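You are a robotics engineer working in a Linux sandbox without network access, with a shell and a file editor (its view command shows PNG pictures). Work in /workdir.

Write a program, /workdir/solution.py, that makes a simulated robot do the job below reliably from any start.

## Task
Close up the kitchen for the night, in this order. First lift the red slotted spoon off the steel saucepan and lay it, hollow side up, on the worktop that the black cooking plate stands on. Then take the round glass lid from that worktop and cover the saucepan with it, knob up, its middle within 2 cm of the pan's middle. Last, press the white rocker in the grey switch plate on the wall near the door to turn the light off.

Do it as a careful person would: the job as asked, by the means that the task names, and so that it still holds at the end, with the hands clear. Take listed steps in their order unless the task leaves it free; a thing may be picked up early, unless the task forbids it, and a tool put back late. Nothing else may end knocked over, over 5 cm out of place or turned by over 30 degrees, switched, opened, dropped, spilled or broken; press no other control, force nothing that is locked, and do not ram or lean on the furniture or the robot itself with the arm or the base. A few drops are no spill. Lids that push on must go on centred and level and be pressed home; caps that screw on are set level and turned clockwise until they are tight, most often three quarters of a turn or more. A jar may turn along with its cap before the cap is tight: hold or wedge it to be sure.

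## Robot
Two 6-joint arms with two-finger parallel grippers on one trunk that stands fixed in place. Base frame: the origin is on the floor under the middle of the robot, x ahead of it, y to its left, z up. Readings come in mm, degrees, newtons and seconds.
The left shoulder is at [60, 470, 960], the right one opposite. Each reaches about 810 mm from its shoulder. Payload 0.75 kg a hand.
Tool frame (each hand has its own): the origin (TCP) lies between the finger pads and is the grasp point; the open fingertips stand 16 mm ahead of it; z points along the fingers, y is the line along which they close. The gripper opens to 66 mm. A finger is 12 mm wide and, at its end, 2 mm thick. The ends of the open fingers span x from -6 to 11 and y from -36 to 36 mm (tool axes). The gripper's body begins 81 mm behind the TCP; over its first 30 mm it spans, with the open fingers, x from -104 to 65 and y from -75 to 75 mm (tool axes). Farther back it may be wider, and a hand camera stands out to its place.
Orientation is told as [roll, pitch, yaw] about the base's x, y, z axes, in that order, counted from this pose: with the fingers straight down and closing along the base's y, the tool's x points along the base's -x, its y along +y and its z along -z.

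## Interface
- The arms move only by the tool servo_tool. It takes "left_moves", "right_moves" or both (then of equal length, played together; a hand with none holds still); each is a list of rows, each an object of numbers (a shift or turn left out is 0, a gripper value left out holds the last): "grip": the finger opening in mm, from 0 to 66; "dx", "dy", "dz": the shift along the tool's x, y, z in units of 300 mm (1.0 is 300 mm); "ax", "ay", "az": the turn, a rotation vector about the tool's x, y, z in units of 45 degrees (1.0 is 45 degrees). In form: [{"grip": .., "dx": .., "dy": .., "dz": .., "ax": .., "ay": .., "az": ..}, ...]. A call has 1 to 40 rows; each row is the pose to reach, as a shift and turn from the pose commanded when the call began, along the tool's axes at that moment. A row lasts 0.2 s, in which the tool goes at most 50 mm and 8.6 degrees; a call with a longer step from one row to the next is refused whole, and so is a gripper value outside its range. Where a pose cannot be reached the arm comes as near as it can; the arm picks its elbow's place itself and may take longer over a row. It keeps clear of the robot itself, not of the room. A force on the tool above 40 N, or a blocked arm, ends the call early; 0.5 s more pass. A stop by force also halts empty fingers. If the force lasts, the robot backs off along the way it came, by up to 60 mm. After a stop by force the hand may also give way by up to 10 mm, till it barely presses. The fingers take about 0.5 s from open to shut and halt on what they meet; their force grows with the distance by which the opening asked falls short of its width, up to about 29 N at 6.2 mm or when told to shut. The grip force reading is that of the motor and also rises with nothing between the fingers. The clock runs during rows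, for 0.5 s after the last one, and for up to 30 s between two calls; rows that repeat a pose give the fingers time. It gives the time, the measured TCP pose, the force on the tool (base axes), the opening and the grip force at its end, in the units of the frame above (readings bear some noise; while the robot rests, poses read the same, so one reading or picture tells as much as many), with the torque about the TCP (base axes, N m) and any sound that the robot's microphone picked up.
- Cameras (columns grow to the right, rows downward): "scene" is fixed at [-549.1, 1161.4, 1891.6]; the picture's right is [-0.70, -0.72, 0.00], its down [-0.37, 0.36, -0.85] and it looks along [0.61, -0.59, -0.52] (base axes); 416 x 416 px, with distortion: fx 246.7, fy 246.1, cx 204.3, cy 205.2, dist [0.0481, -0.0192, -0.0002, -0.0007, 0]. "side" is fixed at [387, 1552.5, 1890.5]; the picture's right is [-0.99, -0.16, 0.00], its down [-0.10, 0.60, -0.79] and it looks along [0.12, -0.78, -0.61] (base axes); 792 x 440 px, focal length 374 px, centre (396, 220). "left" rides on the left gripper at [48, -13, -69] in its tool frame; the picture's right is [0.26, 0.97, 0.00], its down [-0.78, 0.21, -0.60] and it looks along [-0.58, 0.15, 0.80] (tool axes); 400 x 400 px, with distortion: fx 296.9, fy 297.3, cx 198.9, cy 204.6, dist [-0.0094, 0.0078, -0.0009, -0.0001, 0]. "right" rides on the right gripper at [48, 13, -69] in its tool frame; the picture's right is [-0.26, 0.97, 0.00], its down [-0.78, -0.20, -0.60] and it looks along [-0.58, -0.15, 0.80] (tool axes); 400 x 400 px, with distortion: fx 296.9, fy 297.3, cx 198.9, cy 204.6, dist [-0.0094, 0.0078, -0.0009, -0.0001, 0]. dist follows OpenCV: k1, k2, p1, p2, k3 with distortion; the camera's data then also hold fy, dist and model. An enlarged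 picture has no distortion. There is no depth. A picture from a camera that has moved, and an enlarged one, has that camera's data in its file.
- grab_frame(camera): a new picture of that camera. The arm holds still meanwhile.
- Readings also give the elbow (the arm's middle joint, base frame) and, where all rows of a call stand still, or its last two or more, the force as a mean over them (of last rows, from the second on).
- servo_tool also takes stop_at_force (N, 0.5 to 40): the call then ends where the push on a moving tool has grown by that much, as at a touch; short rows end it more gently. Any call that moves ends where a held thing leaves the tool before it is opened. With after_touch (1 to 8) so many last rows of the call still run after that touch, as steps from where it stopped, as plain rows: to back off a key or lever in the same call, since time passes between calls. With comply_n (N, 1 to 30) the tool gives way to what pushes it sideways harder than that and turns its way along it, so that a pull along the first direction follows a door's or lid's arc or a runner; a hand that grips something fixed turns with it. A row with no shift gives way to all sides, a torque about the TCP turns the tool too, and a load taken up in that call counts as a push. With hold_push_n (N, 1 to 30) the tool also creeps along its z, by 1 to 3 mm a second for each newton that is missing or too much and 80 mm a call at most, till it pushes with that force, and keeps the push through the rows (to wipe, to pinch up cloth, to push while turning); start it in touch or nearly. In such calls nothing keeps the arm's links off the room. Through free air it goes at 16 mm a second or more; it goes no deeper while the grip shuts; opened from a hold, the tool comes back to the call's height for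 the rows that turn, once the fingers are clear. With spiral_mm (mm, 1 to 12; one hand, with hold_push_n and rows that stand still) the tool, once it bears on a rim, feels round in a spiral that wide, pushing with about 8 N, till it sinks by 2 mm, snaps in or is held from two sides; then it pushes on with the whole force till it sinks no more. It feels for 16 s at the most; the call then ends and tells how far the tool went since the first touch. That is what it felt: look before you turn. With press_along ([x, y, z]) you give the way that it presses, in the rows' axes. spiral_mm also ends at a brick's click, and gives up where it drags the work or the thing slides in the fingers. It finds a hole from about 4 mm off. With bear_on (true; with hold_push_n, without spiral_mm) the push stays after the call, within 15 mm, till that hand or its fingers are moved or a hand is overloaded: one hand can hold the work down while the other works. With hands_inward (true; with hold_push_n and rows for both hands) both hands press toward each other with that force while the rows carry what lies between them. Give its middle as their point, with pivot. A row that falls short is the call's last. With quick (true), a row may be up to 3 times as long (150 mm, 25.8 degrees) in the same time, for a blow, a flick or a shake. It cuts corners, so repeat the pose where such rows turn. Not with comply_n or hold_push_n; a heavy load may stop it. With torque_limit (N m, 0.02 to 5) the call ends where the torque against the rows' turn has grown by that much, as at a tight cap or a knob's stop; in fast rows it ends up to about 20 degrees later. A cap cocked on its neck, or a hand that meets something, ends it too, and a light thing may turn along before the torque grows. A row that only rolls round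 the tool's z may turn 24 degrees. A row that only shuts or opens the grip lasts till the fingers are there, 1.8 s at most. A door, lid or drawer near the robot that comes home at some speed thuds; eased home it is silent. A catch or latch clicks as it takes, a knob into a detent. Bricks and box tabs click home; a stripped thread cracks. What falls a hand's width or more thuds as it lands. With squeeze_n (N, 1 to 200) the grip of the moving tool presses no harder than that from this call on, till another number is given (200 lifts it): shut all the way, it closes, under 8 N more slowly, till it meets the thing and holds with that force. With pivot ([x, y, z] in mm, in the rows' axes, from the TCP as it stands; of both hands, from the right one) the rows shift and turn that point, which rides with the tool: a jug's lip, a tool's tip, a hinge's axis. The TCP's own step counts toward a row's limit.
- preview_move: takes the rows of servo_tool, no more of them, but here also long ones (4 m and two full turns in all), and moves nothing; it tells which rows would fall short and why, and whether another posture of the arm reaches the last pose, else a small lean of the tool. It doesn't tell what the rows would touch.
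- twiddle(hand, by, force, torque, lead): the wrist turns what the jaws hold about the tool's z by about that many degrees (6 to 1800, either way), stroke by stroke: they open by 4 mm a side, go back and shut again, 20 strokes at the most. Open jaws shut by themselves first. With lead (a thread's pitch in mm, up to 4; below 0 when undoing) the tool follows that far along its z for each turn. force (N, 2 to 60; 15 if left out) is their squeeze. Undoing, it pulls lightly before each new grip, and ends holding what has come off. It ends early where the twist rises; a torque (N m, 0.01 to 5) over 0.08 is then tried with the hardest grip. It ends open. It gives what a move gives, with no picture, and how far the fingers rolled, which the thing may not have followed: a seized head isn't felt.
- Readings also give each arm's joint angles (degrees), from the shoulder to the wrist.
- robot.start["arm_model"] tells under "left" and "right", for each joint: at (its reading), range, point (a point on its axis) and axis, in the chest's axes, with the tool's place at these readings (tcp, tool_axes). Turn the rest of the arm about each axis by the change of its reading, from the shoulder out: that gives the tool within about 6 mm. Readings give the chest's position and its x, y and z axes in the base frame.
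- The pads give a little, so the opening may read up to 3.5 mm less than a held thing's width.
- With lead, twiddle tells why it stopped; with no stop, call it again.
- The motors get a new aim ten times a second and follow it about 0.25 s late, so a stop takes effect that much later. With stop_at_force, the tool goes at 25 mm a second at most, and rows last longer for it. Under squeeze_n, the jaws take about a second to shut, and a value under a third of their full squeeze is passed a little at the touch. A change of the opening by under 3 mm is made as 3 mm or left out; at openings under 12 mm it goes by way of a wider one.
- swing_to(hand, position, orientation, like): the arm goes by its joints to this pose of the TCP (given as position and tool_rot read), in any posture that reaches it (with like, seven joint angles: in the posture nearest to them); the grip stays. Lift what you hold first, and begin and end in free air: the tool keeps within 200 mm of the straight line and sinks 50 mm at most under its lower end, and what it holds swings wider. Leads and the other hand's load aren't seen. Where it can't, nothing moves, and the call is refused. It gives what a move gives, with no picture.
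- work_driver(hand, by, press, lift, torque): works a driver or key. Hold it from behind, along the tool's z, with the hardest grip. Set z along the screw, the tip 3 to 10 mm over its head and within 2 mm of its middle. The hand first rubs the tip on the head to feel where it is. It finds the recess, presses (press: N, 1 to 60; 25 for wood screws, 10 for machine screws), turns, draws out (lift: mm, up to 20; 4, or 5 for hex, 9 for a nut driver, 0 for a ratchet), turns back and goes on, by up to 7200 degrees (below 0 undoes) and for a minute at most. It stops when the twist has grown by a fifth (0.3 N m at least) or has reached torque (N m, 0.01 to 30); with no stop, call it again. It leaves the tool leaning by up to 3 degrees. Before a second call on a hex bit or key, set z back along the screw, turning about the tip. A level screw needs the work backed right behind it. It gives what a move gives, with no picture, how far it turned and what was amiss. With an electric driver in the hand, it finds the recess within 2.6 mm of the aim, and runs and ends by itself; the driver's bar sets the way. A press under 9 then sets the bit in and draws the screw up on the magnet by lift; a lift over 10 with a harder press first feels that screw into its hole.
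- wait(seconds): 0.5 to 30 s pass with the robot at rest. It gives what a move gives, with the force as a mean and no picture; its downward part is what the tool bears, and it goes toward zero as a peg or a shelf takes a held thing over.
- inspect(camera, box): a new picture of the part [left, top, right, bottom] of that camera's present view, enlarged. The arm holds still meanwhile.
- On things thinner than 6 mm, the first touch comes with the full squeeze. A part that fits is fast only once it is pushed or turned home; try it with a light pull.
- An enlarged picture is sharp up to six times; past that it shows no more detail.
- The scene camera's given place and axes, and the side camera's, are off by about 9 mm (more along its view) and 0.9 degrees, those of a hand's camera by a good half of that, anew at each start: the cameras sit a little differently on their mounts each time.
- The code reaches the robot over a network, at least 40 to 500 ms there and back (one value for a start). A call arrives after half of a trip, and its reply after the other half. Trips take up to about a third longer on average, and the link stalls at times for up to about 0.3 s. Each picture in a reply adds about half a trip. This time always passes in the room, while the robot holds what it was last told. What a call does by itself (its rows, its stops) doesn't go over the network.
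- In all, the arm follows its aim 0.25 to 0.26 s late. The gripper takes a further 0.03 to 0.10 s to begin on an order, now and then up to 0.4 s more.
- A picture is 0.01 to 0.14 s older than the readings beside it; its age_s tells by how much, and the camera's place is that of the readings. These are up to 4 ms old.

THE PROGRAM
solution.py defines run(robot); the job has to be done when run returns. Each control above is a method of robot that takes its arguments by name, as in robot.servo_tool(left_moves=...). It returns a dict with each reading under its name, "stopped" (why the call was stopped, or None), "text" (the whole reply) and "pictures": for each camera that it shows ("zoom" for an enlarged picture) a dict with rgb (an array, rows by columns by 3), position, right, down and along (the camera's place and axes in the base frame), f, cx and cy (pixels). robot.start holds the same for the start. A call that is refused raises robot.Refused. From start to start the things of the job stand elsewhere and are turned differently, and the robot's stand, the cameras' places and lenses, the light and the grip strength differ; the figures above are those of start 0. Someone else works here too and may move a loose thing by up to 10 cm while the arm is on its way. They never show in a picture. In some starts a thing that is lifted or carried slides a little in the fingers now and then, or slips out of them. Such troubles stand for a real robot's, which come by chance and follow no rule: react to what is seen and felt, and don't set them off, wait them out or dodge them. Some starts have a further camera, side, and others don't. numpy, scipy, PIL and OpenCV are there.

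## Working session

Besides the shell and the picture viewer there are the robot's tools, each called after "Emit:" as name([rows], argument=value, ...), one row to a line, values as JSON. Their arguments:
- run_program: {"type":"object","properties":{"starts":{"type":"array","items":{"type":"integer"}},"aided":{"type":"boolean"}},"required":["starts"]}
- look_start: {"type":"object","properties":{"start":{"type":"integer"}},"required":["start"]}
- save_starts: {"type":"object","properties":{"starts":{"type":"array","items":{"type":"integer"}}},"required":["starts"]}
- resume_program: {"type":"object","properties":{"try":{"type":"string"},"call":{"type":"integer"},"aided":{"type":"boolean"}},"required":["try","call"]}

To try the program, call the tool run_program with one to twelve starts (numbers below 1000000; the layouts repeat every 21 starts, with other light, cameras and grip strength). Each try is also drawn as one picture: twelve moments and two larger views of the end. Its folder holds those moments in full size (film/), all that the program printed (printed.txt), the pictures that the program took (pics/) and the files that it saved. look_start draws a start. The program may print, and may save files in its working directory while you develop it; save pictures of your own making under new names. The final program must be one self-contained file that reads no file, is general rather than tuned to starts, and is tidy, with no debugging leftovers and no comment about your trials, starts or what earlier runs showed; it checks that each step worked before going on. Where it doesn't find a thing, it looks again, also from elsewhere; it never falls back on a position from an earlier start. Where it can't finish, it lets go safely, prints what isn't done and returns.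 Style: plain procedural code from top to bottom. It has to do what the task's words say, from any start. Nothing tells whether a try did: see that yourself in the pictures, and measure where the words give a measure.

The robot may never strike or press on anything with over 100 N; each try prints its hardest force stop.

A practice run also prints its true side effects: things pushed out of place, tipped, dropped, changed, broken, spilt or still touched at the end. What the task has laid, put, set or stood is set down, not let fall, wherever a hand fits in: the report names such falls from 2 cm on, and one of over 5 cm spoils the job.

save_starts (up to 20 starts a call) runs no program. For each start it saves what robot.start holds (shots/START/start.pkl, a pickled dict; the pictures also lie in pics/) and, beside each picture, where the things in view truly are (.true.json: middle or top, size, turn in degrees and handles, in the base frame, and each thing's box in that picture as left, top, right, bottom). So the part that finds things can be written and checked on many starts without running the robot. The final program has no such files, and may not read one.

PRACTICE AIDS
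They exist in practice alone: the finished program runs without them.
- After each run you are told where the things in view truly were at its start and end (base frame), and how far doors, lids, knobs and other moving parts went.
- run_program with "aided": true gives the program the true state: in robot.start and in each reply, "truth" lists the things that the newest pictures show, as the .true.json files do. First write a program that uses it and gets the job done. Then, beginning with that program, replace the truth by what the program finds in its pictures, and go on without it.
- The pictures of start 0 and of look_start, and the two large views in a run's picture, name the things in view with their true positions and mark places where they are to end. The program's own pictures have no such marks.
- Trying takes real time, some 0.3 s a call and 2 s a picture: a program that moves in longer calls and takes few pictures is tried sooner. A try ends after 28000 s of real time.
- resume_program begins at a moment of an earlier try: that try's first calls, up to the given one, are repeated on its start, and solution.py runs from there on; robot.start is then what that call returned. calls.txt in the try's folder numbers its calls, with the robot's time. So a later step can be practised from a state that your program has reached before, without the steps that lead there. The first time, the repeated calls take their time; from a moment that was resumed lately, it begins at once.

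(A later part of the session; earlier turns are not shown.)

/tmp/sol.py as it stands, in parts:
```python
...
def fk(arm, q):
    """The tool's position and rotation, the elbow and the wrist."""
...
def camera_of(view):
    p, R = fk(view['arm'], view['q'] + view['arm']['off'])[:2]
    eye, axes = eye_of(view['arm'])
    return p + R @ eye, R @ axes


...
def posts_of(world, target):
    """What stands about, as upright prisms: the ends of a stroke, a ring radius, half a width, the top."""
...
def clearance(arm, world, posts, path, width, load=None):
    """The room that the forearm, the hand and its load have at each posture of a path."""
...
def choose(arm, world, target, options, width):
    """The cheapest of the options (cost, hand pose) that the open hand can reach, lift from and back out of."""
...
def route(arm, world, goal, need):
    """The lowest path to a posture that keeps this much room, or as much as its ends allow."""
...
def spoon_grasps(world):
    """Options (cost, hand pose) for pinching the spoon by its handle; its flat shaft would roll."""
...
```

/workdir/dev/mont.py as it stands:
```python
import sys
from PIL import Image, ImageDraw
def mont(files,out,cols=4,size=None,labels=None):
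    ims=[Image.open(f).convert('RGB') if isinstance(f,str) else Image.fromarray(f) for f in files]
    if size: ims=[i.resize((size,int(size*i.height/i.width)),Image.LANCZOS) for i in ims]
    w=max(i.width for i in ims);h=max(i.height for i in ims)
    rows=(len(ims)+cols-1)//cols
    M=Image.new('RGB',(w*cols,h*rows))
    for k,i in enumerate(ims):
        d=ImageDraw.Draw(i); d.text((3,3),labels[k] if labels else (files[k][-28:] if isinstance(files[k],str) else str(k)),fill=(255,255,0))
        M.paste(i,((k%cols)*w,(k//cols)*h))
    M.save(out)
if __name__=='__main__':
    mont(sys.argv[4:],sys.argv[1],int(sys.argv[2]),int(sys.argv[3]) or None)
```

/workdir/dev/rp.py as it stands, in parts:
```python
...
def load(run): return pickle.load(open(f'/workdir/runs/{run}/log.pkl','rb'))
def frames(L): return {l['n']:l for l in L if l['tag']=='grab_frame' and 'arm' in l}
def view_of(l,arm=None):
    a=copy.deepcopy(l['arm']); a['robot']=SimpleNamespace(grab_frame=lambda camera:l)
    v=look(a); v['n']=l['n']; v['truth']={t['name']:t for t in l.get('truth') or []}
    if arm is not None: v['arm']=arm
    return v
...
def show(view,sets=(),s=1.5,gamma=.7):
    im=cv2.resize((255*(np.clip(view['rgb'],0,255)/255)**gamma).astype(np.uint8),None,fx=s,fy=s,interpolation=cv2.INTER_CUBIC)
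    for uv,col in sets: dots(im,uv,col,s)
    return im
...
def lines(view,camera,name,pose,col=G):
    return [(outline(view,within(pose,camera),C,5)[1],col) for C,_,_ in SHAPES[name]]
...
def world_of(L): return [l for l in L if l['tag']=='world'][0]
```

```bash
cd /workdir; cat dev/tail.py dev/tr.sh dev/rp.py dev/ed.py; ls runs/021_start8 runs/021_start8/*; cat runs/021_start8/trace.txt | cut -c1-220
```

```text
# ======== development harness
import pickle, time, traceback
np.set_printoptions(precision=1, suppress=True, linewidth=200)
LOG = []; TRUE = {}
def _truth(r):
    for t in r.get('truth') or []: TRUE[t['name']] = t
def _true(name):
    k = {'pan': 'saucepan', 'lid': 'saucepan lid', 'spoon': 'slotted spoon', 'rocker': 'light switch rocker'}[name]
    if k not in TRUE: return None
    t = TRUE[k]; c = np.array(t['centre'], float)
    return c + {'pan': -83 * unit(t.get('yaw', 0)) + [0, 0, 40], 'lid': [0, 0, -20], 'spoon': [0, 0, -5], 'rocker': 0}[name]
def _say(*a): LOG.append(dict(tag='say', text=' '.join(map(str, a))))
class Spy:
    def __init__(s, robot): s.r = robot; s.start = robot.start; s.Refused = robot.Refused; _truth(s.start); LOG.append(dict(s.start, tag='start')); s.n = 0
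    def __getattr__(s, name):
        def call(**kw):
            s.n += 1
            try: r = getattr(s.r, name)(**kw)
            except s.Refused as e: _say('  !! refused', s.n, name, str(e)[:80], np.round(kw.get('like', 0))); raise
            _truth(r); d = dict(r, tag=name, kw=kw, n=s.n)
            if name == 'servo_tool': d.pop('pictures', None)
            LOG.append(d)
            extra = [l for l in r['text'].split('\n') if any(w in l.lower() for w in ('sound', 'heard', 'out of reach', 'leant', 'click'))]
            if r.get('stopped') or extra: _say('  !! call', s.n, r.get('stopped'), extra)
            return r
        return call
def _wrap(name, after):
    f = globals()[name]
    def g(*a, **k):
        t = time.process_time(); r = f(*a, **k); after(r, time.process_time() - t, *a, **k); return r
    globals()[name] = g
def _fit(r): return 'none' if r is None else 'sc%.2f n%d %s p%s sl%.1f' % (r['score'], r['count'], (r['shares'] * 10).astype(int), r['pose'][0], slant(r['pose'][1]))
def _state(arm): return {k: v for k, v in arm.items() if k != 'robot'}
_last = {}
def _look(r, t, arm): LOG[-1]['arm'] = pickle.loads(pickle.dumps(_state(arm))); r['n'] = LOG[-1]['n']
_wrap('look', _look)
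_wrap('best_fit', lambda r, t, *a, **k: _last.update(fit=r))
_wrap('find_anywhere', lambda r, t, v, name, h: _say('any', v['n'], name, _fit(_last['fit']), 'OK' if r else '-', 'true', _true(name), '%.1fs' % t))
_wrap('find_near', lambda r, t, v, name, pose, span, *a: (a and not trusted(r)) or _say('near' if not a else 'cal', v['n'], name, span, _fit(r), 'd', r['pose'][0] - pose[0], 'true', _true(name)))
_wrap('find_held', lambda r, t, v, name, held: _say('held', v['n'], name, _fit(_last['fit']), 'w', v['width'], 'change', _last['fit']['pose'][0] - held[0], turn_between(held[1], _last['fit']['pose'][1]), 'slant now %.1f' % slant(pose_of(v['arm'])[1] @ _last['fit']['pose'][1]), 'true tilt', TRUE.get({'lid': 'saucepan lid', 'spoon': 'slotted spoon'}[name], {}).get('tilt')))
_wrap('find_rocker', lambda r, t, arm: _say('rocker', LOG[-1].get('n'), _fit(_last['fit']), 'true', _true('rocker')))
_wrap('sight_switch', lambda r, t, arm, *a: _say('switch', LOG[-1].get('n'), _fit(_last['fit']), arm['q'].round()))
_wrap('press', lambda r, t, arm, spot, R: _say('PRESS', r, pose_of(arm)[0] - before_spot(spot, R, 0), arm['force']))
_wrap('brightness', lambda r, t, *a: _say('brightness %.1f' % r))
_wrap('calibrate', lambda r, t, arm, things: _say('calibrated', arm['off'], arm['mount'], 'seat', arm['seat'][:3], [len(x['sightings']) for x in things], '%.1fs' % t))
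_wrap('choose', lambda r, t, arm, w, name, o, width: (len(o) > 7 or len(o) == 1) and _say('choose', name, len(o), r and r['q'].round(), r and r['pose'][0], '%.1fs' % t))
def _world(r, t, arm):
    LOG.append(dict(tag='world', world=pickle.loads(pickle.dumps(r)), arm=pickle.loads(pickle.dumps(_state(arm)))))
    _say('world', {k: (r[k][0], round(heading(r[k][1][:, 0]))) for k in REST}, 'true', [_true(k) for k in REST], TRUE.get('saucepan', {}).get('yaw'))
_wrap('survey', _world)
_wrap('grip', lambda r, t, arm, w: _say('grip', w, '->', arm['width'], 'tcp', pose_of(arm)[0]))
_wrap('spoon_lies_well', lambda r, t, w: _say('SPOON OK' if r else 'SPOON BAD', w['spoon'][0], TRUE.get('slotted spoon')))
_wrap('lid_sits', lambda r, t, w, a, b: a == 4 and _say('LID OK' if r else 'LID BAD', w['lid'][0] - w['pan'][0], 'slant %.1f' % slant(w['lid'][1]), 'true', None if _true('lid') is None else _true('lid') - _true('pan'), TRUE.get('saucepan lid', {}).get('tilt')))
_wrap('slide_home', lambda r, t, *a: _say('SLID HOME'))
_run = run
def run(robot):
    try: _run(Spy(robot))
    except Exception: _say(traceback.format_exc()); print(traceback.format_exc()[-400:])
    pickle.dump(LOG, open('log.pkl', 'wb'))
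    open('trace.txt', 'w').write('\n'.join(l['text'] for l in LOG if l['tag'] == 'say') + '\n')
#!/bin/bash
# tr.sh run starts...
r=$1; shift
for s in "$@"; do echo "== $s"; grep -v '^cal \|^any [3579] \|refused.*swing\|^calibrated\|^bright\|^rocker\|^switch\|^PRESS\|heard: click\|^grip 66\|^grip 46' /workdir/runs/${r}_start$s/trace.txt | sed 's/np.float64//g; s/array//g; s/  */ /g; s/(the readings.*//; s/, .box.*//' | cut -c1-${W:-210}; done
import sys, pickle, glob, time, copy; sys.path.insert(0,'/workdir/dev')
from types import SimpleNamespace
from mont import mont
exec(''.join(open(f).read() for f in sorted(glob.glob('/workdir/src/*.py'))))
np.set_printoptions(precision=1,suppress=True,linewidth=200)
def load(run): return pickle.load(open(f'/workdir/runs/{run}/log.pkl','rb'))
def frames(L): return {l['n']:l for l in L if l['tag']=='grab_frame' and 'arm' in l}
def view_of(l,arm=None):
    a=copy.deepcopy(l['arm']); a['robot']=SimpleNamespace(grab_frame=lambda camera:l)
    v=look(a); v['n']=l['n']; v['truth']={t['name']:t for t in l.get('truth') or []}
    if arm is not None: v['arm']=arm
    return v
def dots(im,uv,col,s=1):
    for u,v in uv:
        if abs(u)<5000 and abs(v)<5000: cv2.circle(im,(int(((u+.5)*s-.5)*16),int(((v+.5)*s-.5)*16)),12,col,-1,cv2.LINE_AA,4)
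def show(view,sets=(),s=1.5,gamma=.7):
    im=cv2.resize((255*(np.clip(view['rgb'],0,255)/255)**gamma).astype(np.uint8),None,fx=s,fy=s,interpolation=cv2.INTER_CUBIC)
    for uv,col in sets: dots(im,uv,col,s)
    return im
G,Rd,B,Y=(0,255,0),(255,60,60),(60,160,255),(255,255,0)
def lines(view,camera,name,pose,col=G):
    return [(outline(view,within(pose,camera),C,5)[1],col) for C,_,_ in SHAPES[name]]
def fingers(view,col=Y):
    return [(outline(view,eye_of(view['arm']),finger(view['width'],s,-40),6)[1],col) for s in (1,-1)]
def world_of(L): return [l for l in L if l['tag']=='world'][0]
def sub(f,old,new):
    p='/workdir/src/'+f if not f.startswith('/') else f
    import glob; p=glob.glob(p+'*')[0]; s=open(p).read()
    assert s.count(old)==1,(f,s.count(old),old[:60]); open(p,'w').write(s.replace(old,new))
def fn(f,name,new):
    import glob,re; p=glob.glob('/workdir/src/'+f+'*')[0]; s=open(p).read()
    i=s.index('def %s('%name); m=re.search(r'\n\n\n(?=\S)',s[i:]); j=i+m.start() if m else len(s.rstrip('\n'))
    open(p,'w').write(s[:i]+new.strip('\n')+s[j:] if new.strip() else s[:i]+s[j:].lstrip('\n'))
runs/021_start8/calls.txt
runs/021_start8/film.png
runs/021_start8/log.pkl
runs/021_start8/printed.txt
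runs/021_start8/solution.py
runs/021_start8/trace.txt

runs/021_start8:
calls.txt
film
film.png
log.pkl
pics
printed.txt
solution.py
trace.txt

runs/021_start8/film:
00_0s.png
01_9s.png
02_15s.png
03_24s.png
04_31s.png
05_36s.png
06_36s.png
07_44s.png
08_51s.png
09_64s.png
10_70s.png
11_71s.png

runs/021_start8/pics:
000_left.json
000_left.png
000_right.json
000_right.png
000_scene.json
000_scene.png
000_side.json
000_side.png
004_left.json
004_left.png
006_left.json
006_left.png
008_left.json
008_left.png
011_left.json
011_left.png
014_left.json
014_left.png
016_left.json
016_left.png
019_left.json
019_left.png
021_left.json
021_left.png
027_left.json
027_left.png
030_left.json
030_left.png
033_left.json
033_left.png
any 3 lid sc0.35 n35 [1 3 2] p[784.4 389.5 908.6] sl4.1 - true [565. 934. 919.] 0.3s
any 5 lid sc0.51 n28 [5 0 5] p[300.7 388.  895. ] sl3.8 - true [565. 934. 919.] 0.2s
any 7 lid sc0.77 n104 [8 8 7] p[563.7 935.3 920. ] sl1.0 OK true [565. 934. 919.] 0.3s
any 9 lid sc0.79 n114 [7 7 7] p[564.3 936.2 923. ] sl1.0 OK true [565. 934. 919.] 0.3s
any 3 spoon sc0.56 n40 [7 0 5] p[ 725.6  540.7 1052.8] sl5.5 - true [ 690.  544. 1073.] 0.5s
any 5 spoon sc0.90 n102 [8 8 8] p[ 685.5  547.2 1084.2] sl2.6 OK true [ 690.  544. 1073.] 1.6s
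any 7 spoon sc0.51 n17 [0 8 0] p[ 695.1  529.  1050.4] sl6.1 - true [ 690.  544. 1073.] 0.5s
any 9 spoon none - true [ 690.  544. 1073.] 0.0s
cal 3 pan 45 sc0.50 n46 [6 6] p[ 653.6  554.4 1087. ] sl2.1 d [-14.8  -3.3  12.7] true [ 670.   555.5 1064. ]
cal 5 pan 45 sc0.65 n111 [7 7] p[ 663.7  560.9 1078.3] sl1.8 d [-4.7  3.2  4. ] true [ 670.   555.5 1064. ]
cal 15 pan 45 sc0.70 n134 [9 7] p[ 667.9  553.5 1069.5] sl0.4 d [-0.5 -4.2 -4.8] true [ 670.   555.5 1064. ]
cal 17 pan 45 sc0.62 n94 [5 7] p[ 686.5  551.4 1056.9] sl3.4 d [ 18.1  -6.3 -17.4] true [ 670.   555.5 1064. ]
cal 20 pan 45 sc0.66 n112 [8 8] p[ 666.7  557.3 1071. ] sl0.7 d [-1.7 -0.4 -3.4] true [ 670.   555.5 1064. ]
cal 7 lid 45 sc0.77 n105 [8 8 7] p[563.7 935.3 919.9] sl1.0 d [-0.6 -0.9 -3.1] true [565. 934. 919.]
cal 9 lid 45 sc0.79 n116 [7 7 7] p[564.2 936.1 923.2] sl1.0 d [-0.2 -0.1  0.2] true [565. 934. 919.]
cal 11 lid 45 sc0.76 n89 [3 7 4] p[570.9 941.4 905.9] sl2.5 d [  6.6   5.2 -17.1] true [565. 934. 919.]
cal 13 lid 45 sc0.71 n102 [4 6 7] p[563.6 932.5 922.2] sl1.7 d [-0.7 -3.7 -0.8] true [565. 934. 919.]
cal 3 spoon 45 sc0.77 n64 [8 6 7] p[ 689.3  545.6 1075. ] sl2.0 d [ 3.8 -1.6 -9.2] true [ 690.  544. 1073.]
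cal 5 spoon 45 sc0.87 n102 [8 8 8] p[ 685.5  547.2 1084.1] sl2.8 d [ 0.1 -0.  -0.1] true [ 690.  544. 1073.]
cal 15 spoon 45 sc0.88 n94 [9 6 7] p[ 687.1  542.4 1078.7] sl1.1 d [ 1.7 -4.8 -5.6] true [ 690.  544. 1073.]
cal 17 spoon 45 sc0.86 n74 [8 5 7] p[ 686.3  548.9 1080.5] sl1.8 d [ 0.9  1.7 -3.8] true [ 690.  544. 1073.]
cal 20 spoon 45 sc0.81 n75 [8 6 8] p[ 691.7  545.9 1077. ] sl5.5 d [ 6.3 -1.3 -7.2] true [ 690.  544. 1073.]
calibrated [-0.1  0.3  0.  -0.2 -0.2 -0.2 -0.8] [-3.8  0.1  7.4 -0.3 -0.1 -0. ] seat [-3.7 -0.   7.1] [5, 4, 5] 0.3s
cal 5 pan 10 sc0.64 n131 [9 8] p[ 670.   558.4 1070.9] sl1.0 d [-6.6 -2.1  7. ] true [ 670.   555.5 1064. ]
cal 15 pan 10 sc0.66 n129 [8 7] p[ 669.6  556.1 1070.2] sl0.3 d [-7.  -4.4  6.2] true [ 670.   555.5 1064. ]
cal 17 pan 10 sc0.59 n118 [6 8] p[ 669.3  561.2 1068.9] sl0.6 d [-7.3  0.7  4.9] true [ 670.   555.5 1064. ]
cal 20 pan 10 sc0.69 n110 [8 8] p[ 668.1  559.7 1069.9] sl0.9 d [-8.6 -0.8  6. ] true [ 670.   555.5 1064. ]
cal 7 lid 10 sc0.77 n103 [8 7 7] p[565.3 938.1 921. ] sl0.5 d [ 0.4 -1.2  2. ] true [565. 934. 919.]
cal 9 lid 10 sc0.77 n116 [7 7 7] p[563.6 938.7 920.6] sl0.5 d [-1.2 -0.6  1.6] true [565. 934. 919.]
cal 11 lid 10 sc0.77 n115 [7 8 5] p[566.3 939.3 917.3] sl0.2 d [ 1.4 -0.  -1.7] true [565. 934. 919.]
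cal 13 lid 10 sc0.71 n99 [5 7 6] p[564.8 938.6 920. ] sl0.4 d [-0.  -0.7  1.1] true [565. 934. 919.]
cal 3 spoon 10 sc0.77 n65 [8 6 7] p[ 697.4  548.7 1070.8] sl2.0 d [ 4.3  1.7 -4.6] true [ 690.  544. 1073.]
cal 5 spoon 10 sc0.88 n103 [8 8 8] p[ 687.3  548.2 1082.2] sl3.5 d [-5.8  1.1  6.8] true [ 690.  544. 1073.]
cal 15 spoon 10 sc0.88 n98 [8 7 7] p[ 687.3  540.9 1082.3] sl1.2 d [-5.8 -6.1  6.9] true [ 690.  544. 1073.]
cal 17 spoon 10 sc0.86 n75 [8 6 6] p[ 687.7  551.1 1079.4] sl1.1 d [-5.4  4.1  4. ] true [ 690.  544. 1073.]
cal 20 spoon 10 sc0.80 n72 [8 6 7] p[ 696.7  547.8 1073. ] sl7.7 d [ 3.6  0.8 -2.4] true [ 690.  544. 1073.]
calibrated [-0.2  0.2  0.  -0.  -0.2  0.4 -0.7] [-3.5 -0.1  7.7 -0.3 -0.1  0. ] seat [-3.7 -0.   7.1] [4, 4, 5] 0.3s
cal 5 pan 5 sc0.63 n129 [8 8] p[ 666.2  558.1 1066.7] sl0.5 d [-1.4  0.   2.3] true [ 670.   555.5 1064. ]
cal 15 pan 5 sc0.68 n130 [8 7] p[ 665.5  557.7 1066.7] sl0.6 d [-2.1 -0.4  2.4] true [ 670.   555.5 1064. ]
cal 17 pan 5 sc0.61 n116 [6 8] p[ 666.2  559.7 1066.7] sl0.3 d [-1.5  1.6  2.4] true [ 670.   555.5 1064. ]
cal 20 pan 5 sc0.67 n110 [8 8] p[ 665.4  557.7 1066. ] sl0.3 d [-2.2 -0.4  1.7] true [ 670.   555.5 1064. ]
cal 7 lid 5 sc0.77 n103 [8 7 7] p[560.5 935.6 915.6] sl0.3 d [ 1.   0.6 -3.1] true [565. 934. 919.]
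cal 9 lid 5 sc0.80 n117 [7 6 8] p[558.  933.9 920.3] sl0.5 d [-1.5 -1.1  1.6] true [565. 934. 919.]
cal 11 lid 5 sc0.77 n109 [7 7 5] p[561.1 935.9 915.3] sl0.8 d [ 1.7  0.9 -3.4] true [565. 934. 919.]
cal 13 lid 5 sc0.75 n88 [3 6 4] p[555.7 931.1 918.1] sl1.3 d [-3.8 -3.9 -0.6] true [565. 934. 919.]
cal 3 spoon 5 sc0.77 n64 [8 5 8] p[ 685.9  546.7 1074.9] sl2.8 d [-0.5  0.1 -0.1] true [ 690.  544. 1073.]
cal 5 spoon 5 sc0.88 n105 [8 8 8] p[ 684.2  547.9 1076.8] sl3.5 d [-2.2  1.3  1.7] true [ 690.  544. 1073.]
cal 15 spoon 5 sc0.91 n90 [8 6 6] p[ 685.1  545.6 1075.8] sl0.4 d [-1.4 -1.   0.7] true [ 690.  544. 1073.]
cal 17 spoon 5 sc0.86 n74 [8 5 7] p[ 684.4  549.8 1077. ] sl1.7 d [-2.   3.1  2. ] true [ 690.  544. 1073.]
cal 20 spoon 5 sc0.81 n66 [8 5 7] p[ 684.1  546.4 1076.3] sl3.0 d [-2.3 -0.2  1.3] true [ 690.  544. 1073.]
calibrated [-0.2  0.1  0.   0.1 -0.2  0.4 -0.5] [-3.7 -0.3  8.  -0.3 -0.1  0.1] seat [-3.7 -0.   7.1] [4, 4, 5] 0.3s
world {'pan': (array([ 665.5,  558.3, 1064.5]), -70), 'lid': (array([557.5, 934. , 918.5]), 0), 'spoon': (array([ 683.4,  547.7, 1075.6]), 149)} true [array([ 670. ,  555.5, 1064. ]), array([565., 934., 919.]), array([ 6
choose spoon 9000 [ -6.  42.   0.  31.   4.  66. 135.] [ 721.9  521.5 1078.7] 0.0s
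near 22 spoon 12 sc0.81 n167 [8 5 9] p[ 686.   546.8 1074.1] sl3.1 d [ 2.6 -0.8 -1.5] true [ 690.  544. 1073.]
choose spoon 1 None None 0.0s
choose spoon 9000 [-15.  42.   0.  39.  43.  61. -54.] [ 723.9  523.7 1076.6] 0.1s
near 24 spoon 12 sc0.66 n86 [6 0 8] p[ 707.9  560.1 1071.8] sl10.5 d [21.9 13.2 -2.3] true [ 705.  558. 1073.]
choose spoon 1 None None 0.0s
choose spoon 9000 None None 0.2s
```

View /workdir/runs/021_start8/film.png

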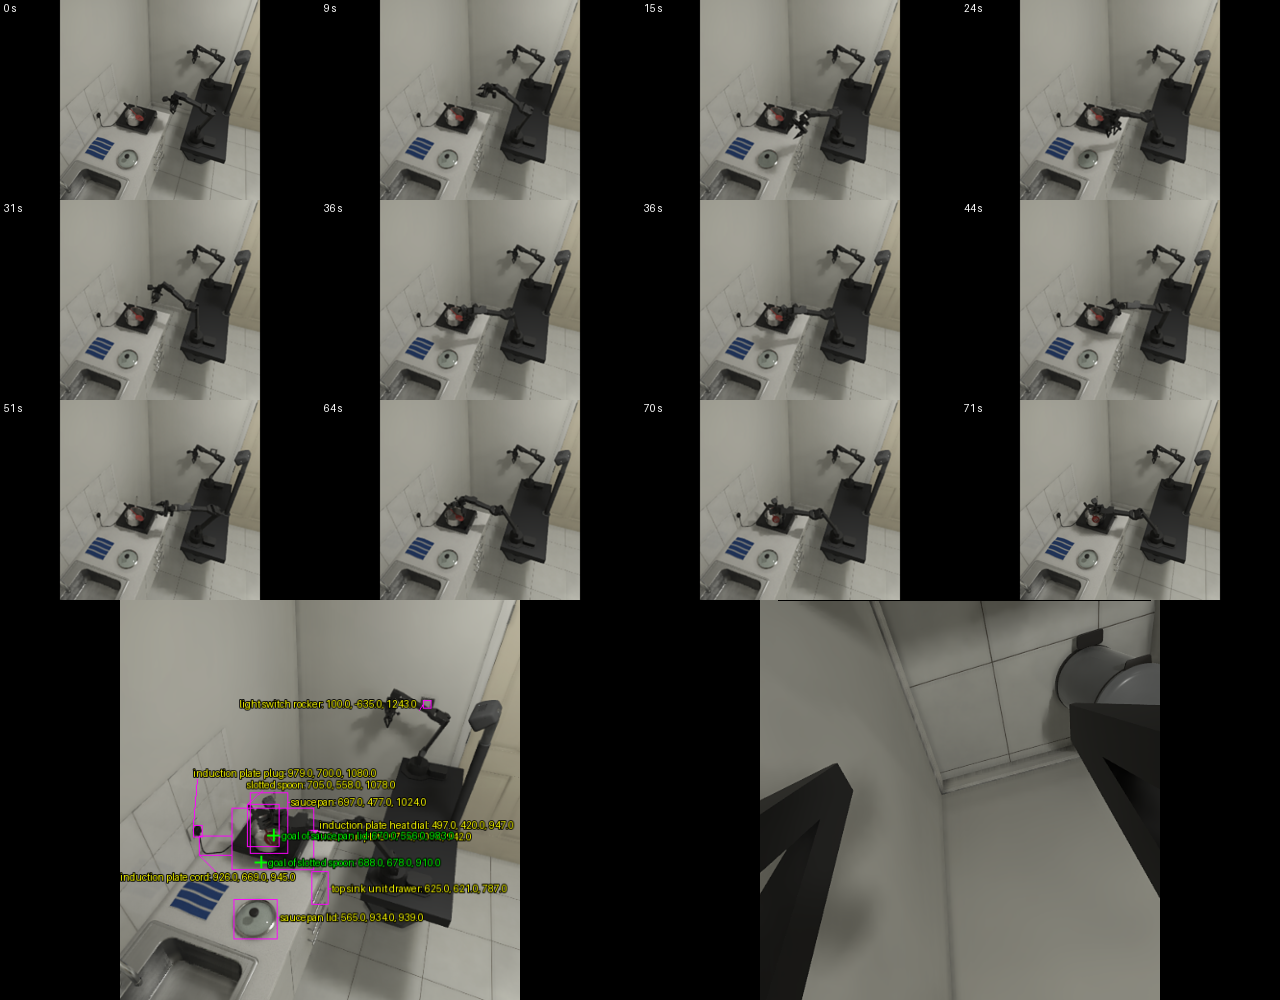

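```bash
cd /workdir; cat runs/021_start8/calls.txt | cut -c1-160 | tail -8; cat runs/021_start8/printed.txt | tail -20 | cut -c1-400; cat > /tmp/a.py <<'E'
exec(open('/workdir/dev/rp.py').read())
L=load('021_start8'); F=frames(L); W=world_of(L)
ims=[]
for n in (20,22,24):
    v=view_of(F[n],W['arm']); v['arm']=dict(W['arm'])
    ims.append(show(v,lines(v,camera_of(v),'spoon',W['world']['spoon'])+lines(v,camera_of(v),'pan',W['world']['pan'],B)))
mont(ims,'/tmp/m.png',3,500)
for l in L:
    if l['tag']=='servo_tool' and l['n']>=21:
        print(l['n'],len(l['kw']['left_moves']),l['left_position'],l['left_joint angles'],l['left_ft_force'],l['stopped'])
E
python3 /tmp/a.py
```

```text
17 35.7 s grab_frame
18 44.5 s servo_tool
19 50.7 s servo_tool
20 50.9 s grab_frame
21 63.8 s servo_tool
22 64.0 s grab_frame
23 70.3 s servo_tool
24 70.5 s grab_frame
Not done: laying the spoon on the worktop, covering the pan, turning the light off. Reason: the spoon lies where the hand cannot take it.
21 11 [688.0, 517.9, 1121.4] [-5.8, 32.5, 0.0, 40.1, 4.8, 66.0, 135.8] [-27.3, -2.4, -13.4] None
23 26 [686.6, 546.8, 1112.2] [-18.3, 33.0, 0.0, 48.2, 43.9, 63.0, -57.1] [6.4, 0.5, 6.6] None
```

View /tmp/m.png

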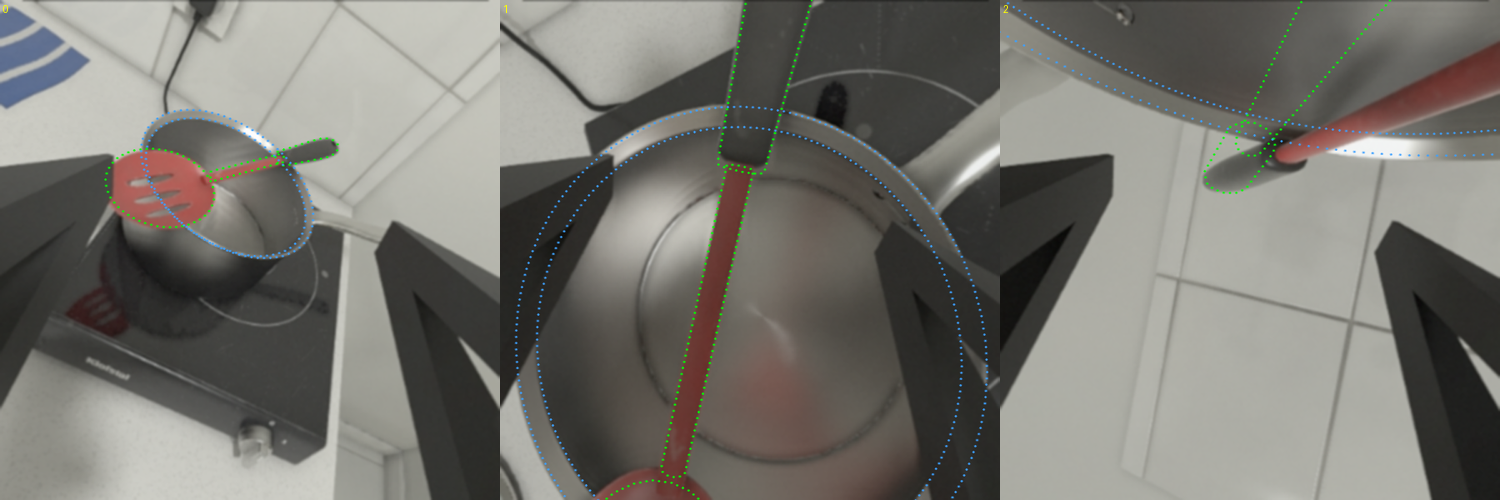

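```bash
cd /workdir; cat > /tmp/a.py <<'E'
exec(open('/workdir/dev/rp.py').read())
L=load('021_start8'); F=frames(L); W=world_of(L)
arm=copy.deepcopy(F[22]['arm']); world=W['world']
plan=choose(arm,world,'spoon',spoon_grasps(world),46)
world['spoon']=(np.array([686,546.8,1074.1]),world['spoon'][1])
plan=choose(arm,world,'spoon',spoon_grasps(world),46)
print(plan['q'],plan['back'][-1])
path=route(arm,world,plan['back'][-1],25)
room=clearance(arm,world,posts_of(world,None),path,66)
for q,r in zip(path,room): print(q.round(),fk(arm,q)[0],round(r))
for l in L:
    if l.get('n') in (22,23,24) and l.get('truth'):
        for t in l['truth']:
            if t['name'] in('slotted spoon','saucepan'): print(l['n'],t)
E
python3 /tmp/a.py; cat /tmp/moved.py; ls runs/021_start8/film; grep -i -n "moved\|someone" runs/021_start8/*.txt | head
```

```text
[-13.5  45.9   0.   34.8  45.2  58.2 -54.4] [-17.2  35.3   0.   48.7  48.7  58.7 -60. ]
[ -6.  33.   0.  41.   6.  66. 128.] [ 687.3  520.7 1116.4] 20
[ -7.  33.   0.  41.   8.  66. 121.] [ 688.1  520.2 1114.2] 21
[ -7.  33.   0.  41.   9.  66. 114.] [ 688.8  519.8 1112.2] 22
[ -8.  33.   0.  41.  11.  65. 106.] [ 689.5  519.4 1110.4] 23
[-8. 33.  0. 42. 13. 65. 99.] [ 690.2  519.1 1108.6] 23
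[-8. 33.  0. 42. 14. 65. 92.] [ 690.8  518.9 1107. ] 21
[-9. 33.  0. 42. 16. 64. 85.] [ 691.5  518.7 1105.6] 17
[-9. 33.  0. 43. 18. 64. 77.] [ 692.2  518.6 1104.2] 13
[-10.  33.   0.  43.  19.  64.  70.] [ 692.9  518.6 1103. ] 9
[-10.  34.   0.  43.  21.  64.  63.] [ 693.5  518.6 1101.9] 4
[-11.  34.   0.  44.  23.  63.  56.] [ 694.2  518.7 1101. ] -1
[-11.  34.   0.  44.  24.  63.  48.] [ 694.9  519.  1100.2] -7
[-11.  34.   0.  44.  26.  63.  41.] [ 695.5  519.3 1099.4] -12
[-12.  34.   0.  45.  27.  62.  34.] [ 696.2  519.7 1098.8] -14
[-12.  34.   0.  45.  29.  62.  27.] [ 696.9  520.2 1098.4] -14
[-13.  34.   0.  45.  31.  62.  20.] [ 697.5  520.8 1098. ] -14
[-13.  34.   0.  46.  32.  62.  12.] [ 698.2  521.5 1097.7] -13
[-13.  34.   0.  46.  34.  61.   5.] [ 698.9  522.4 1097.6] -12
[-14.  34.   0.  46.  36.  61.  -2.] [ 699.5  523.3 1097.5] -11
[-14.  35.   0.  47.  37.  61.  -9.] [ 700.2  524.4 1097.6] -9
[-15.  35.   0.  47.  39.  60. -17.] [ 700.9  525.6 1097.7] -5
[-15.  35.   0.  47.  40.  60. -24.] [ 701.6  526.9 1098. ] -5
[-16.  35.   0.  47.  42.  60. -31.] [ 702.2  528.4 1098.3] -8
[-16.  35.   0.  48.  44.  60. -38.] [ 702.9  529.9 1098.7] -10
[-16.  35.   0.  48.  45.  59. -46.] [ 703.5  531.7 1099.2] -16
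[-17.  35.   0.  48.  47.  59. -53.] [ 704.2  533.5 1099.8] -22
[-17.  35.   0.  49.  49.  59. -60.] [ 704.9  535.5 1100.4] -25
22 {'name': 'slotted spoon', 'centre': [690.0, 544.0, 1078.0], 'size': [324.0, 66.0, 23.0], 'yaw': 149.0, 'tilt': 1, 'foot_top_z': [1064.0, 1092.0], 'handles': [[779.0, 490.0, 1073.0]]}
22 {'name': 'saucepan', 'centre': [697.0, 477.0, 1024.0], 'size': [344.0, 178.0, 97.0], 'yaw': -71.0, 'tilt': 0, 'foot_top_z': [975.0, 1072.0], 'handles': [[732.0, 374.0, 1060.0]]}
23 {'name': 'slotted spoon', 'centre': [705.0, 558.0, 1078.0], 'size': [324.0, 66.0, 23.0], 'yaw': 141.0, 'tilt': 18, 'foot_top_z': [1054.0, 1102.0], 'handles': [[785.0, 492.0, 1073.0]]}
23 {'name': 'saucepan', 'centre': [697.0, 477.0, 1024.0], 'size': [344.0, 178.0, 97.0], 'yaw': -71.0, 'tilt': 0, 'foot_top_z': [975.0, 1072.0], 'handles': [[732.0, 374.0, 1060.0]]}
24 {'name': 'slotted spoon', 'centre': [705.0, 558.0, 1078.0], 'size': [324.0, 66.0, 23.0], 'yaw': 141.0, 'tilt': 18, 'foot_top_z': [1054.0, 1102.0], 'handles': [[785.0, 492.0, 1073.0]]}
24 {'name': 'saucepan', 'centre': [697.0, 477.0, 1024.0], 'size': [344.0, 178.0, 97.0], 'yaw': -71.0, 'tilt': 0, 'foot_top_z': [975.0, 1072.0], 'handles': [[732.0, 374.0, 1060.0]]}
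exec(open('/workdir/dev/rp.py').read())
import os
for run in sorted(glob.glob('/workdir/runs/'+(sys.argv[1] if len(sys.argv)>1 else '0')+'*')):
    if not os.path.exists(run+'/log.pkl'): continue
    try: L=pickle.load(open(run+'/log.pkl','rb'))
    except Exception: continue
    if not isinstance(L,list): continue
    last={}; trail=[]
    for l in L:
        if not isinstance(l,dict): continue
        if 'left_position' in l:
            trail.append((l.get('n'),np.array(l['left_position']),l['time']))
            if l['left_gripper_width']<44:
                last.pop('slotted spoon',None)
                if l['left_gripper_width']>30 and 'saucepan lid' in last and norm(last['saucepan lid'][0]-l['left_position'])<60: last.pop('saucepan lid')
        for t in l.get('truth') or []:
            if t['name'] in('saucepan','saucepan lid','slotted spoon') and l['tag'] in ('grab_frame','start') and (not trail or t['name']=='saucepan' or norm(trail[-1][1]-t['centre'])>85 or t['name']=='saucepan lid' and l['arm']['load'] is None if 'arm' in l else True):
                c=np.array(t['centre'])
                if t['name'] in last and 15<norm(c-last[t['name']][0])<130:
                    o,n0=last[t['name']]
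                    print(run[-11:],t['name'],'moved',c-o,'between calls',n0,l.get('n'),'tcp dist',[(int(tt),int(norm(p-o))) for n,p,tt in trail if n and n0 and n>=n0][-9:])
                last[t['name']]=c,l.get('n')
00_0s.png
01_9s.png
02_15s.png
03_24s.png
04_31s.png
05_36s.png
06_36s.png
07_44s.png
08_51s.png
09_64s.png
10_70s.png
11_71s.png
```

```bash
cd /workdir; W=170 dev/tr.sh 021 10 12 13 14
```

```text
== 10
world {'pan': (([ 578.3, 382.7, 1064.5]), 135), 'lid': (([377.2, 940.6, 918.6]), 0), 'spoon': (([ 554.6, 384. , 1075.4]), -5)} true [([ 587.7, 378.3, 1064. ]), ([389., 94
choose spoon 9000 [12. -2. 0. 91. -2. 71. 7.] [ 467.9 391.6 1076.7] 0.1s
near 23 spoon 12 sc0.80 n108 [6 7 6] p[ 553.4 383.1 1075. ] sl1.0 d [-1.2 -0.9 -0.4] true [ 565. 380. 1073.]
choose spoon 1 [12. -2. 0. 91. -3. 71. 8.] [ 466.7 390.7 1076.6] 0.0s
grip 0 -> 20.2 tcp [ 467.9 390.9 1075.1]
held 28 spoon sc0.62 n122 [5 6 8] p[-88.8 -0.3 34.4] sl159.6 w 20.2 change [-8. 0.5 4.5] [-0.7 0.3 0.4] slant now 1.5 true tilt 5
choose spoon 8966 [-40. 5. 0. 111. 16. 48. -49.] [402.7 700.1 931.2] 0.0s
held 31 spoon sc0.72 n126 [5 7 9] p[-89.1 -0.2 36.3] sl159.8 w 20.2 change [-0.3 0.1 1.9] [ 1.6 -0.2 -0.2] slant now 1.3 true tilt 4
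choose spoon 8998 [-40. 6. 0. 111. 18. 49. -50.] [401.8 699.7 931. ] 0.0s
grip 38 -> 38.2 tcp [402. 699.4 930.9]
any 38 spoon sc0.96 n120 [8 9 9] p[489.8 694.2 920.5] sl18.1 OK true [501. 693. 917.] 1.8s
SPOON OK [489.8 694.2 920.5] {'name': 'slotted spoon', 'centre': [501.0, 693.0, 922.0], 'size': [324.0, 66.0, 23.0], 'yaw': -1.0, 'tilt': 16, 'foot_top_z': [901.0, 942.0]
choose lid 70 [-56. 30. 0. 68. -0. 63. 0.] [376.7 940.2 963.5] 0.0s
near 41 lid 12 sc0.83 n227 [7 9 9] p[378.3 941.9 915.4] sl0.9 d [ 1.1 1.3 -3.2] true [389. 942. 919.]
choose lid 1 [-56. 31. 0. 67. -0. 62. 0.] [378.1 942. 960.3] 0.0s
grip 0 -> 38.3 tcp [378. 942.1 960.1]
held 46 lid sc0.35 n100 [6 4 5 2] p[14.4 -0.2 44.6] sl161.6 w 38.3 change [-1.2 0.9 1.2] [ 2.2 -0.9 -0. ] slant now 0.5 true tilt 1
choose lid 76 [ 9. 22. 0. 51. 0. 86. -1.] [ 577.7 383.5 1118. ] 0.0s
held 49 lid sc0.58 n137 [9 4 5 5] p[16. -0.6 42.6] sl159.9 w 38.3 change [ 0.4 0.5 -0.8] [ 0.7 -0.1 0. ] slant now 1.2 true tilt 1
near 49 pan 12 sc0.72 n127 [9 9] p[ 579.4 381.7 1067.1] sl0.3 d [ 1.1 -1. 2.6] true [ 587.7 378.3 1064. ]
choose lid 76 [10. 24. 0. 48. 0. 89. -0.] [ 579.9 382.1 1120. ] 0.0s
held 51 lid sc0.56 n137 [9 5 4 5] p[16. -0.6 42.5] sl159.8 w 38.3 change [ 0. -0. -0.1] [-0. 0. 0.] slant now 0.2 true tilt 0
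near 51 pan 12 sc0.71 n127 [9 9] p[ 580.5 381.4 1067.7] sl0.6 d [ 1.1 -0.3 0.7] true [ 587.7 378.3 1064. ]
choose lid 76 [10. 24. 0. 47. 0. 89. -0.] [ 581. 381.9 1120.6] 0.0s
 !! call 52 stopped in row 6 (left hand): the force on the tool passed its limit at 40 N 
 !! call 53 stopped in row 3 (left hand): the force on the tool passed its limit at 40 N 
held 56 lid sc0.58 n134 [9 5 4 5] p[15.9 -0.6 42.5] sl160.0 w 38.3 change [-0.1 0.1 0.1] [ 0.1 -0.1 0. ] slant now 0.6 true tilt 0
near 56 pan 12 sc0.70 n123 [8 9] p[ 579.4 381.4 1067.1] sl0.7 d [-1.1 -0. -0.7] true [ 587.7 378.3 1064. ]
choose lid 76 [10. 24. 0. 47. 0. 89. -0.] [ 579.9 381.8 1120. ] 0.0s
held 59 lid sc0.58 n138 [9 5 5 5] p[15.8 -0.6 42.6] sl160.0 w 38.3 change [-0.1 -0. 0.1] [ 0. -0. 0.] slant now 0.6 true tilt 1
near 59 pan 12 sc0.72 n129 [9 9] p[ 580.3 381.4 1067.6] sl0.8 d [0.9 0. 0.5] true [ 587.7 378.3 1064. ]
choose lid 76 [10. 24. 0. 47. 0. 89. -0.] [ 580.7 381.8 1120.5] 0.0s
any 66 lid sc0.86 n186 [8 8 8] p[ 578.6 382.7 1068.2] sl0.3 OK true [ 587. 379. 1070.] 0.4s
LID OK [-1.8 1.3 0.6] slant 0.3 true [-0.7 0.7 6. ] 0
== 12
world {'pan': (([ 631.9, 391.8, 1064.4]), -153), 'lid': (([540. , 789.7, 918.6]), 0), 'spoon': (([ 622.6, 371.2, 1075. ]), 67)} true [([ 624.3, 400. , 1064. ]), ([528., 7
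choose spoon 9000 [20. 31. 0. 44. -4. 87. 87.] [ 587.8 292.2 1075.9] 0.1s
near 24 spoon 12 sc0.86 n147 [6 5 9] p[ 620.9 365.2 1078.2] sl2.4 d [-1.7 -5.9 3.2] true [ 616. 378. 1073.]
choose spoon 1 [21. 31. 0. 42. -4. 88. 88.] [ 586.1 286.4 1081. ] 0.0s
grip 0 -> 22.6 tcp [ 585.5 287.1 1076.2]
held 31 spoon sc0.66 n143 [7 4 9] p[-83.9 -2.7 9.1] sl156.6 w 22.6 change [1.4 0.6 5. ] [ 7.2 0.1 -0.4] slant now 4.8 true tilt 2
choose spoon 5279 [-28. 33. 0. 68. 23. 84. -30.] [533.6 630.2 936.7] 0.0s
held 34 spoon sc0.70 n138 [5 3 9] p[-87.4 -2.8 12.6] sl156.7 w 22.6 change [-3.5 -0. 3.6] [-0.3 0.4 -0.4] slant now 0.5 true tilt 6
choose spoon 5227 [-28. 32. 0. 70. 23. 83. -30.] [529.7 630.9 936.7] 0.0s
grip 38 -> 38.6 tcp [528.1 629.9 938.1]
any 43 spoon sc0.94 n126 [9 9 9] p[620.5 626. 919.4] sl3.7 OK true [611. 634. 917.] 2.4s
SPOON OK [620.5 626. 919.4] {'name': 'slotted spoon', 'centre': [611.0, 634.0, 922.0], 'size': [324.0, 66.0, 23.0], 'yaw': 1.0, 'tilt': 0, 'foot_top_z': [910.0, 933.0], '
choose lid 56 [-34. 26. 0. 77. 0. 47. -0.] [539.2 789.2 963.3] 0.0s
near 46 lid 12 sc0.75 n183 [7 8 6] p[539.2 791.2 917.7] sl0.3 d [-0.8 1.6 -0.8] true [528. 798. 919.]
choose lid 1 [-34. 26. 0. 77. 0. 47. -0.] [538.5 790.9 962.5] 0.0s
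grip 0 -> 38.1 tcp [538.3 791.3 960.5]
held 53 lid sc0.67 n168 [8 6 6 8] p[21. -0.4 37.3] sl149.9 w 37.9 change [ 0.4 -0.2 -0.2] [-0. 0. -0.] slant now 1.7 true tilt 1
choose lid 76 [ 8. 27. 0. 46. 0. 77. 0.] [ 631.4 392.3 1114.7] 0.0s
held 56 lid sc0.53 n151 [9 5 5 6] p[23.1 -0.5 35.6] sl155.7 w 36.6 change [ 2.1 -0.1 -1.7] [ 3. -4.9 -0. ] slant now 5.7 true tilt 6
near 56 pan 12 sc0.73 n117 [9 9] p[ 634.1 392.1 1065.5] sl0.3 d [2.2 0.4 1.1] true [ 624.3 400. 1064. ]
choose lid 76 [ 8. 33. 0. 34. 0. 85. -0.] [ 638.3 391.9 1115.3] 0.0s
held 58 lid sc0.56 n151 [9 5 6 6] p[23.1 -0.4 35.7] sl155.7 w 36.6 change [-0. 0.1 0. ] [-0. -0.1 0. ] slant now 3.4 true tilt 4
near 58 pan 12 sc0.76 n127 [9 9] p[ 635.5 392.5 1065.5] sl0.8 d [1.4 0.4 0.1] true [ 624.3 400. 1064. ]
choose lid 76 [ 8. 34. 0. 33. 0. 86. -1.] [ 639.7 392.1 1115.3] 0.0s
 !! call 62 stopped in row 3 (left hand): the force on the tool passed its limit at 40 N 
any 67 lid sc0.91 n193 [8 9 8] p[ 630.4 391. 1067.4] sl0.3 OK true [ 623. 399. 1070.] 0.5s
LID OK [-5.1 -1.5 1.9] slant 0.3 true [-0.3 -1. 6. ] 0
== 13
world {'pan': (([ 616.7, 455.2, 1064.6]), -165), 'lid': (([487.1, 871.9, 918.5]), 0), 'spoon': (([ 603.9, 436.4, 1075.2]), 55)} true [([ 615.2, 456.5, 1064. ]), ([481., 8
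choose spoon 9000 [ 17. 29. 0. 47. -14. 99. 69.] [ 553.7 365.7 1076. ] 0.1s
near 24 spoon 12 sc0.83 n120 [5 6 7] p[ 604.1 435.4 1074.5] sl1.2 d [ 0.1 -1. -0.7] true [ 602. 438. 1073.]
choose spoon 1 [ 18. 29. 0. 47. -14. 99. 69.] [ 554.2 364.4 1075.2] 0.0s
grip 0 -> 19.6 tcp [ 555.5 364.2 1074.4]
held 29 spoon sc0.69 n140 [6 5 9] p[-79.5 -0.6 20.4] sl164.3 w 19.6 change [ 3.5 -1. -3.2] [-0. 0.5 0.3] slant now 1.7 true tilt 1
choose spoon 2686 [-35. 13. 0. 100. 7. 53. -31.] [440.7 713.2 931.1] 0.0s
held 34 spoon sc0.66 n127 [4 6 9] p[-72.2 -1.6 29.8] sl156.7 w 19.4 change [ 7.3 -1.1 9.4] [-2.6 7.3 -0.4] slant now 7.7 true tilt 7
choose spoon 2634 [-30. 27. 0. 79. 10. 52. -35.] [551.9 724.7 932.2] 0.0s
held 37 spoon sc0.69 n125 [5 5 9] p[-75.7 -1.5 32.2] sl156.9 w 19.4 change [-3.5 0.2 2.4] [ 1. -0. 0.1] slant now 1.0 true tilt 2
choose spoon 2617 [-31. 27. 0. 79. 11. 53. -36.] [547.7 724.5 931.9] 0.0s
grip 38 -> 38.3 tcp [549.2 722.5 933.1]
any 47 spoon sc0.96 n80 [7 8 9] p[633.9 722.6 916.1] sl3.1 OK true [628. 727. 917.] 0.8s
SPOON OK [633.9 722.6 916.1] {'name': 'slotted spoon', 'centre': [628.0, 727.0, 922.0], 'size': [324.0, 66.0, 23.0], 'yaw': 1.0, 'tilt': 0, 'foot_top_z': [910.0, 933.0], 
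choose lid 63 [-43. 31. 0. 68. -0. 57. 0.] [486.5 871.3 963.3] 0.0s
near 51 lid 12 sc0.81 n208 [8 9 6] p[487.2 871.6 917.7] sl0.1 d [ 0.1 -0.3 -0.8] true [481. 874. 919.]
choose lid 1 [-43. 31. 0. 68. -0. 57. 0.] [486.6 871. 962.5] 0.0s
grip 0 -> 37.8 tcp [486.9 869.7 960.7]
 !! call 57 stopped in row 6 (left hand): the held thing left the tool; the commanded pose is now the measured one []
any 63 lid sc0.73 n113 [7 8 4] p[487.8 872.4 918.1] sl0.4 OK true [481. 876. 919.] 0.5s
choose lid 63 [-43. 31. 0. 67. 0. 57. -0.] [487.1 872. 962.9] 0.0s
near 67 lid 12 sc0.80 n210 [8 9 6] p[487.5 873.5 917.7] sl0.1 d [-0.2 1.1 -0.4] true [481. 876. 919.]
choose lid 1 [-43. 31. 0. 67. 0. 57. -0.] [486.9 872.8 962.5] 0.0s
grip 0 -> 37.8 tcp [485.7 872. 960.2]
held 74 lid sc0.52 n131 [9 4 4 5] p[16.7 -0.3 39.5] sl155.4 w 37.8 change [ 0.3 -1. -0.6] [0.1 0.2 0. ] slant now 0.7 true tilt 0
choose lid 76 [ 1. 27. 0. 45. 0. 84. 1.] [ 615.4 455.9 1114.9] 0.0s
held 79 lid sc0.57 n135 [9 5 4 5] p[16.6 -0.3 39.5] sl155.4 w 37.8 change [-0.1 0. 0.1] [ 0.1 -0.1 0. ] slant now 1.5 true tilt 1
near 79 pan 12 sc0.69 n110 [9 9] p[ 618. 454.4 1066.3] sl0.3 d [ 1.3 -0.8 1.8] true [ 615.2 456.5 1064. ]
choose lid 76 [ 2. 27. 0. 43. 0. 85. 1.] [ 616.6 455. 1116.7] 0.0s
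any 89 lid sc0.76 n174 [7 7 8] p[ 617.2 455.3 1068.5] sl0.8 OK true [ 615. 457. 1070.] 0.5s
LID OK [-0.7 0.9 2.2] slant 0.8 true [-0.2 0.5 6. ] 0
== 14
world {'pan': (([ 608.1, 447.2, 1064.5]), -144), 'lid': (([529.9, 857.1, 918.6]), 0), 'spoon': (([ 602.4, 425.6, 1074.6]), 75)} true [([ 609. , 444.6, 1064. ]), ([531., 8
choose spoon 9000 [16. 31. 0. 43. -5. 94. 90.] [ 579.8 342.3 1075.5] 0.1s
near 24 spoon 12 sc0.87 n137 [6 6 8] p[ 602. 421.1 1078.5] sl1.6 d [-0.5 -4.5 3.8] true [ 603. 422. 1073.]
choose spoon 1 [16. 32. 0. 40. -5. 96. 91.] [ 579.5 337.8 1080.6] 0.0s
grip 0 -> 21.4 tcp [ 579.8 338.5 1079.5]
held 31 spoon sc0.66 n132 [6 4 8] p[-82.8 -1.1 6.3] sl165.8 w 21.4 change [ 2.3 -0.6 2.2] [ 2.5 -0.4 0. ] slant now 1.5 true tilt 4
choose spoon 9200 [-34. 13. 0. 98. 15. 72. -39.] [414.9 652.8 934.2] 0.0s
held 34 spoon sc0.71 n132 [6 3 9] p[-84. -0.5 11.2] sl155.4 w 21.4 change [-1.2 0.6 4.9] [10.2 2.6 0. ] slant now 10.4 true tilt 3
choose spoon 8952 [-39. 16. 0. 96. 24. 77. -45.] [413.2 653.4 937. ] 0.0s
grip 38 -> 38.4 tcp [413.8 655.2 936.2]
any 41 spoon sc0.96 n115 [8 9 8] p[503.4 651.5 920.8] sl3.5 OK true [504. 650. 917.] 2.1s
SPOON OK [503.4 651.5 920.8] {'name': 'slotted spoon', 'centre': [504.0, 650.0, 922.0], 'size': [324.0, 66.0, 23.0], 'yaw': 2.0, 'tilt': 0, 'foot_top_z': [910.0, 933.0], 
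choose lid 63 [-39. 36. 0. 58. -0. 61. 0.] [529.4 856.6 963.4] 0.0s
near 43 lid 12 sc0.76 n206 [9 7 7] p[530.7 857.8 918.5] sl0.3 d [ 0.7 0.7 -0.1] true [531. 857. 919.]
choose lid 1 [-40. 36. 0. 58. 0. 61. -0.] [530.2 857.3 963.3] 0.0s
grip 0 -> 38.6 tcp [531.2 858.1 963.5]
held 48 lid sc0.50 n136 [8 5 2 7] p[19.3 0.5 40.9] sl155.5 w 38.6 change [ 0.8 -0.1 -0.8] [ 0.5 -0.6 -0. ] slant now 1.1 true tilt 1
choose lid 76 [ 2. 25. 0. 47. 0. 83. 2.] [ 608.7 447.3 1117.1] 0.0s
held 52 lid sc0.63 n157 [9 5 6 6] p[19.2 0.5 40.9] sl155.7 w 38.6 change [-0.1 0. -0. ] [ 0.2 -0.1 -0. ] slant now 0.4 true tilt 1
near 52 pan 12 sc0.73 n135 [9 9] p[ 608.7 447. 1067. ] sl0.1 d [ 0.6 -0.3 2.5] true [ 609. 444.6 1064. ]
choose lid 76 [ 2. 26. 0. 45. 0. 85. 2.] [ 609.4 447.1 1119.6] 0.0s
 !! call 53 stopped in row 4 (left hand): the force on the tool passed its limit at 40 N 
 !! call 54 stopped in row 2 (left hand): the force on the tool passed its limit at 40 N 
held 57 lid sc0.58 n149 [9 5 5 5] p[19.2 0.6 40.8] sl155.8 w 38.6 change [ 0. 0.1 -0.1] [-0. -0. -0.] slant now 0.3 true tilt 0
near 57 pan 12 sc0.77 n137 [9 9] p[ 608.5 447. 1066.6] sl0.0 d [-0.2 0.1 -0.4] true [ 609. 444.6 1064. ]
choose lid 76 [ 2. 26. 0. 45. 0. 85. 2.] [ 609.3 447. 1119.2] 0.0s
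any 66 lid sc0.95 n204 [8 9 8] p[ 608.7 448.2 1068.4] sl0.4 OK true [ 609. 445. 1070.] 0.4s
LID OK [0.2 1.2 1.8] slant 0.4 true [0. 0.4 6. ] 0
```

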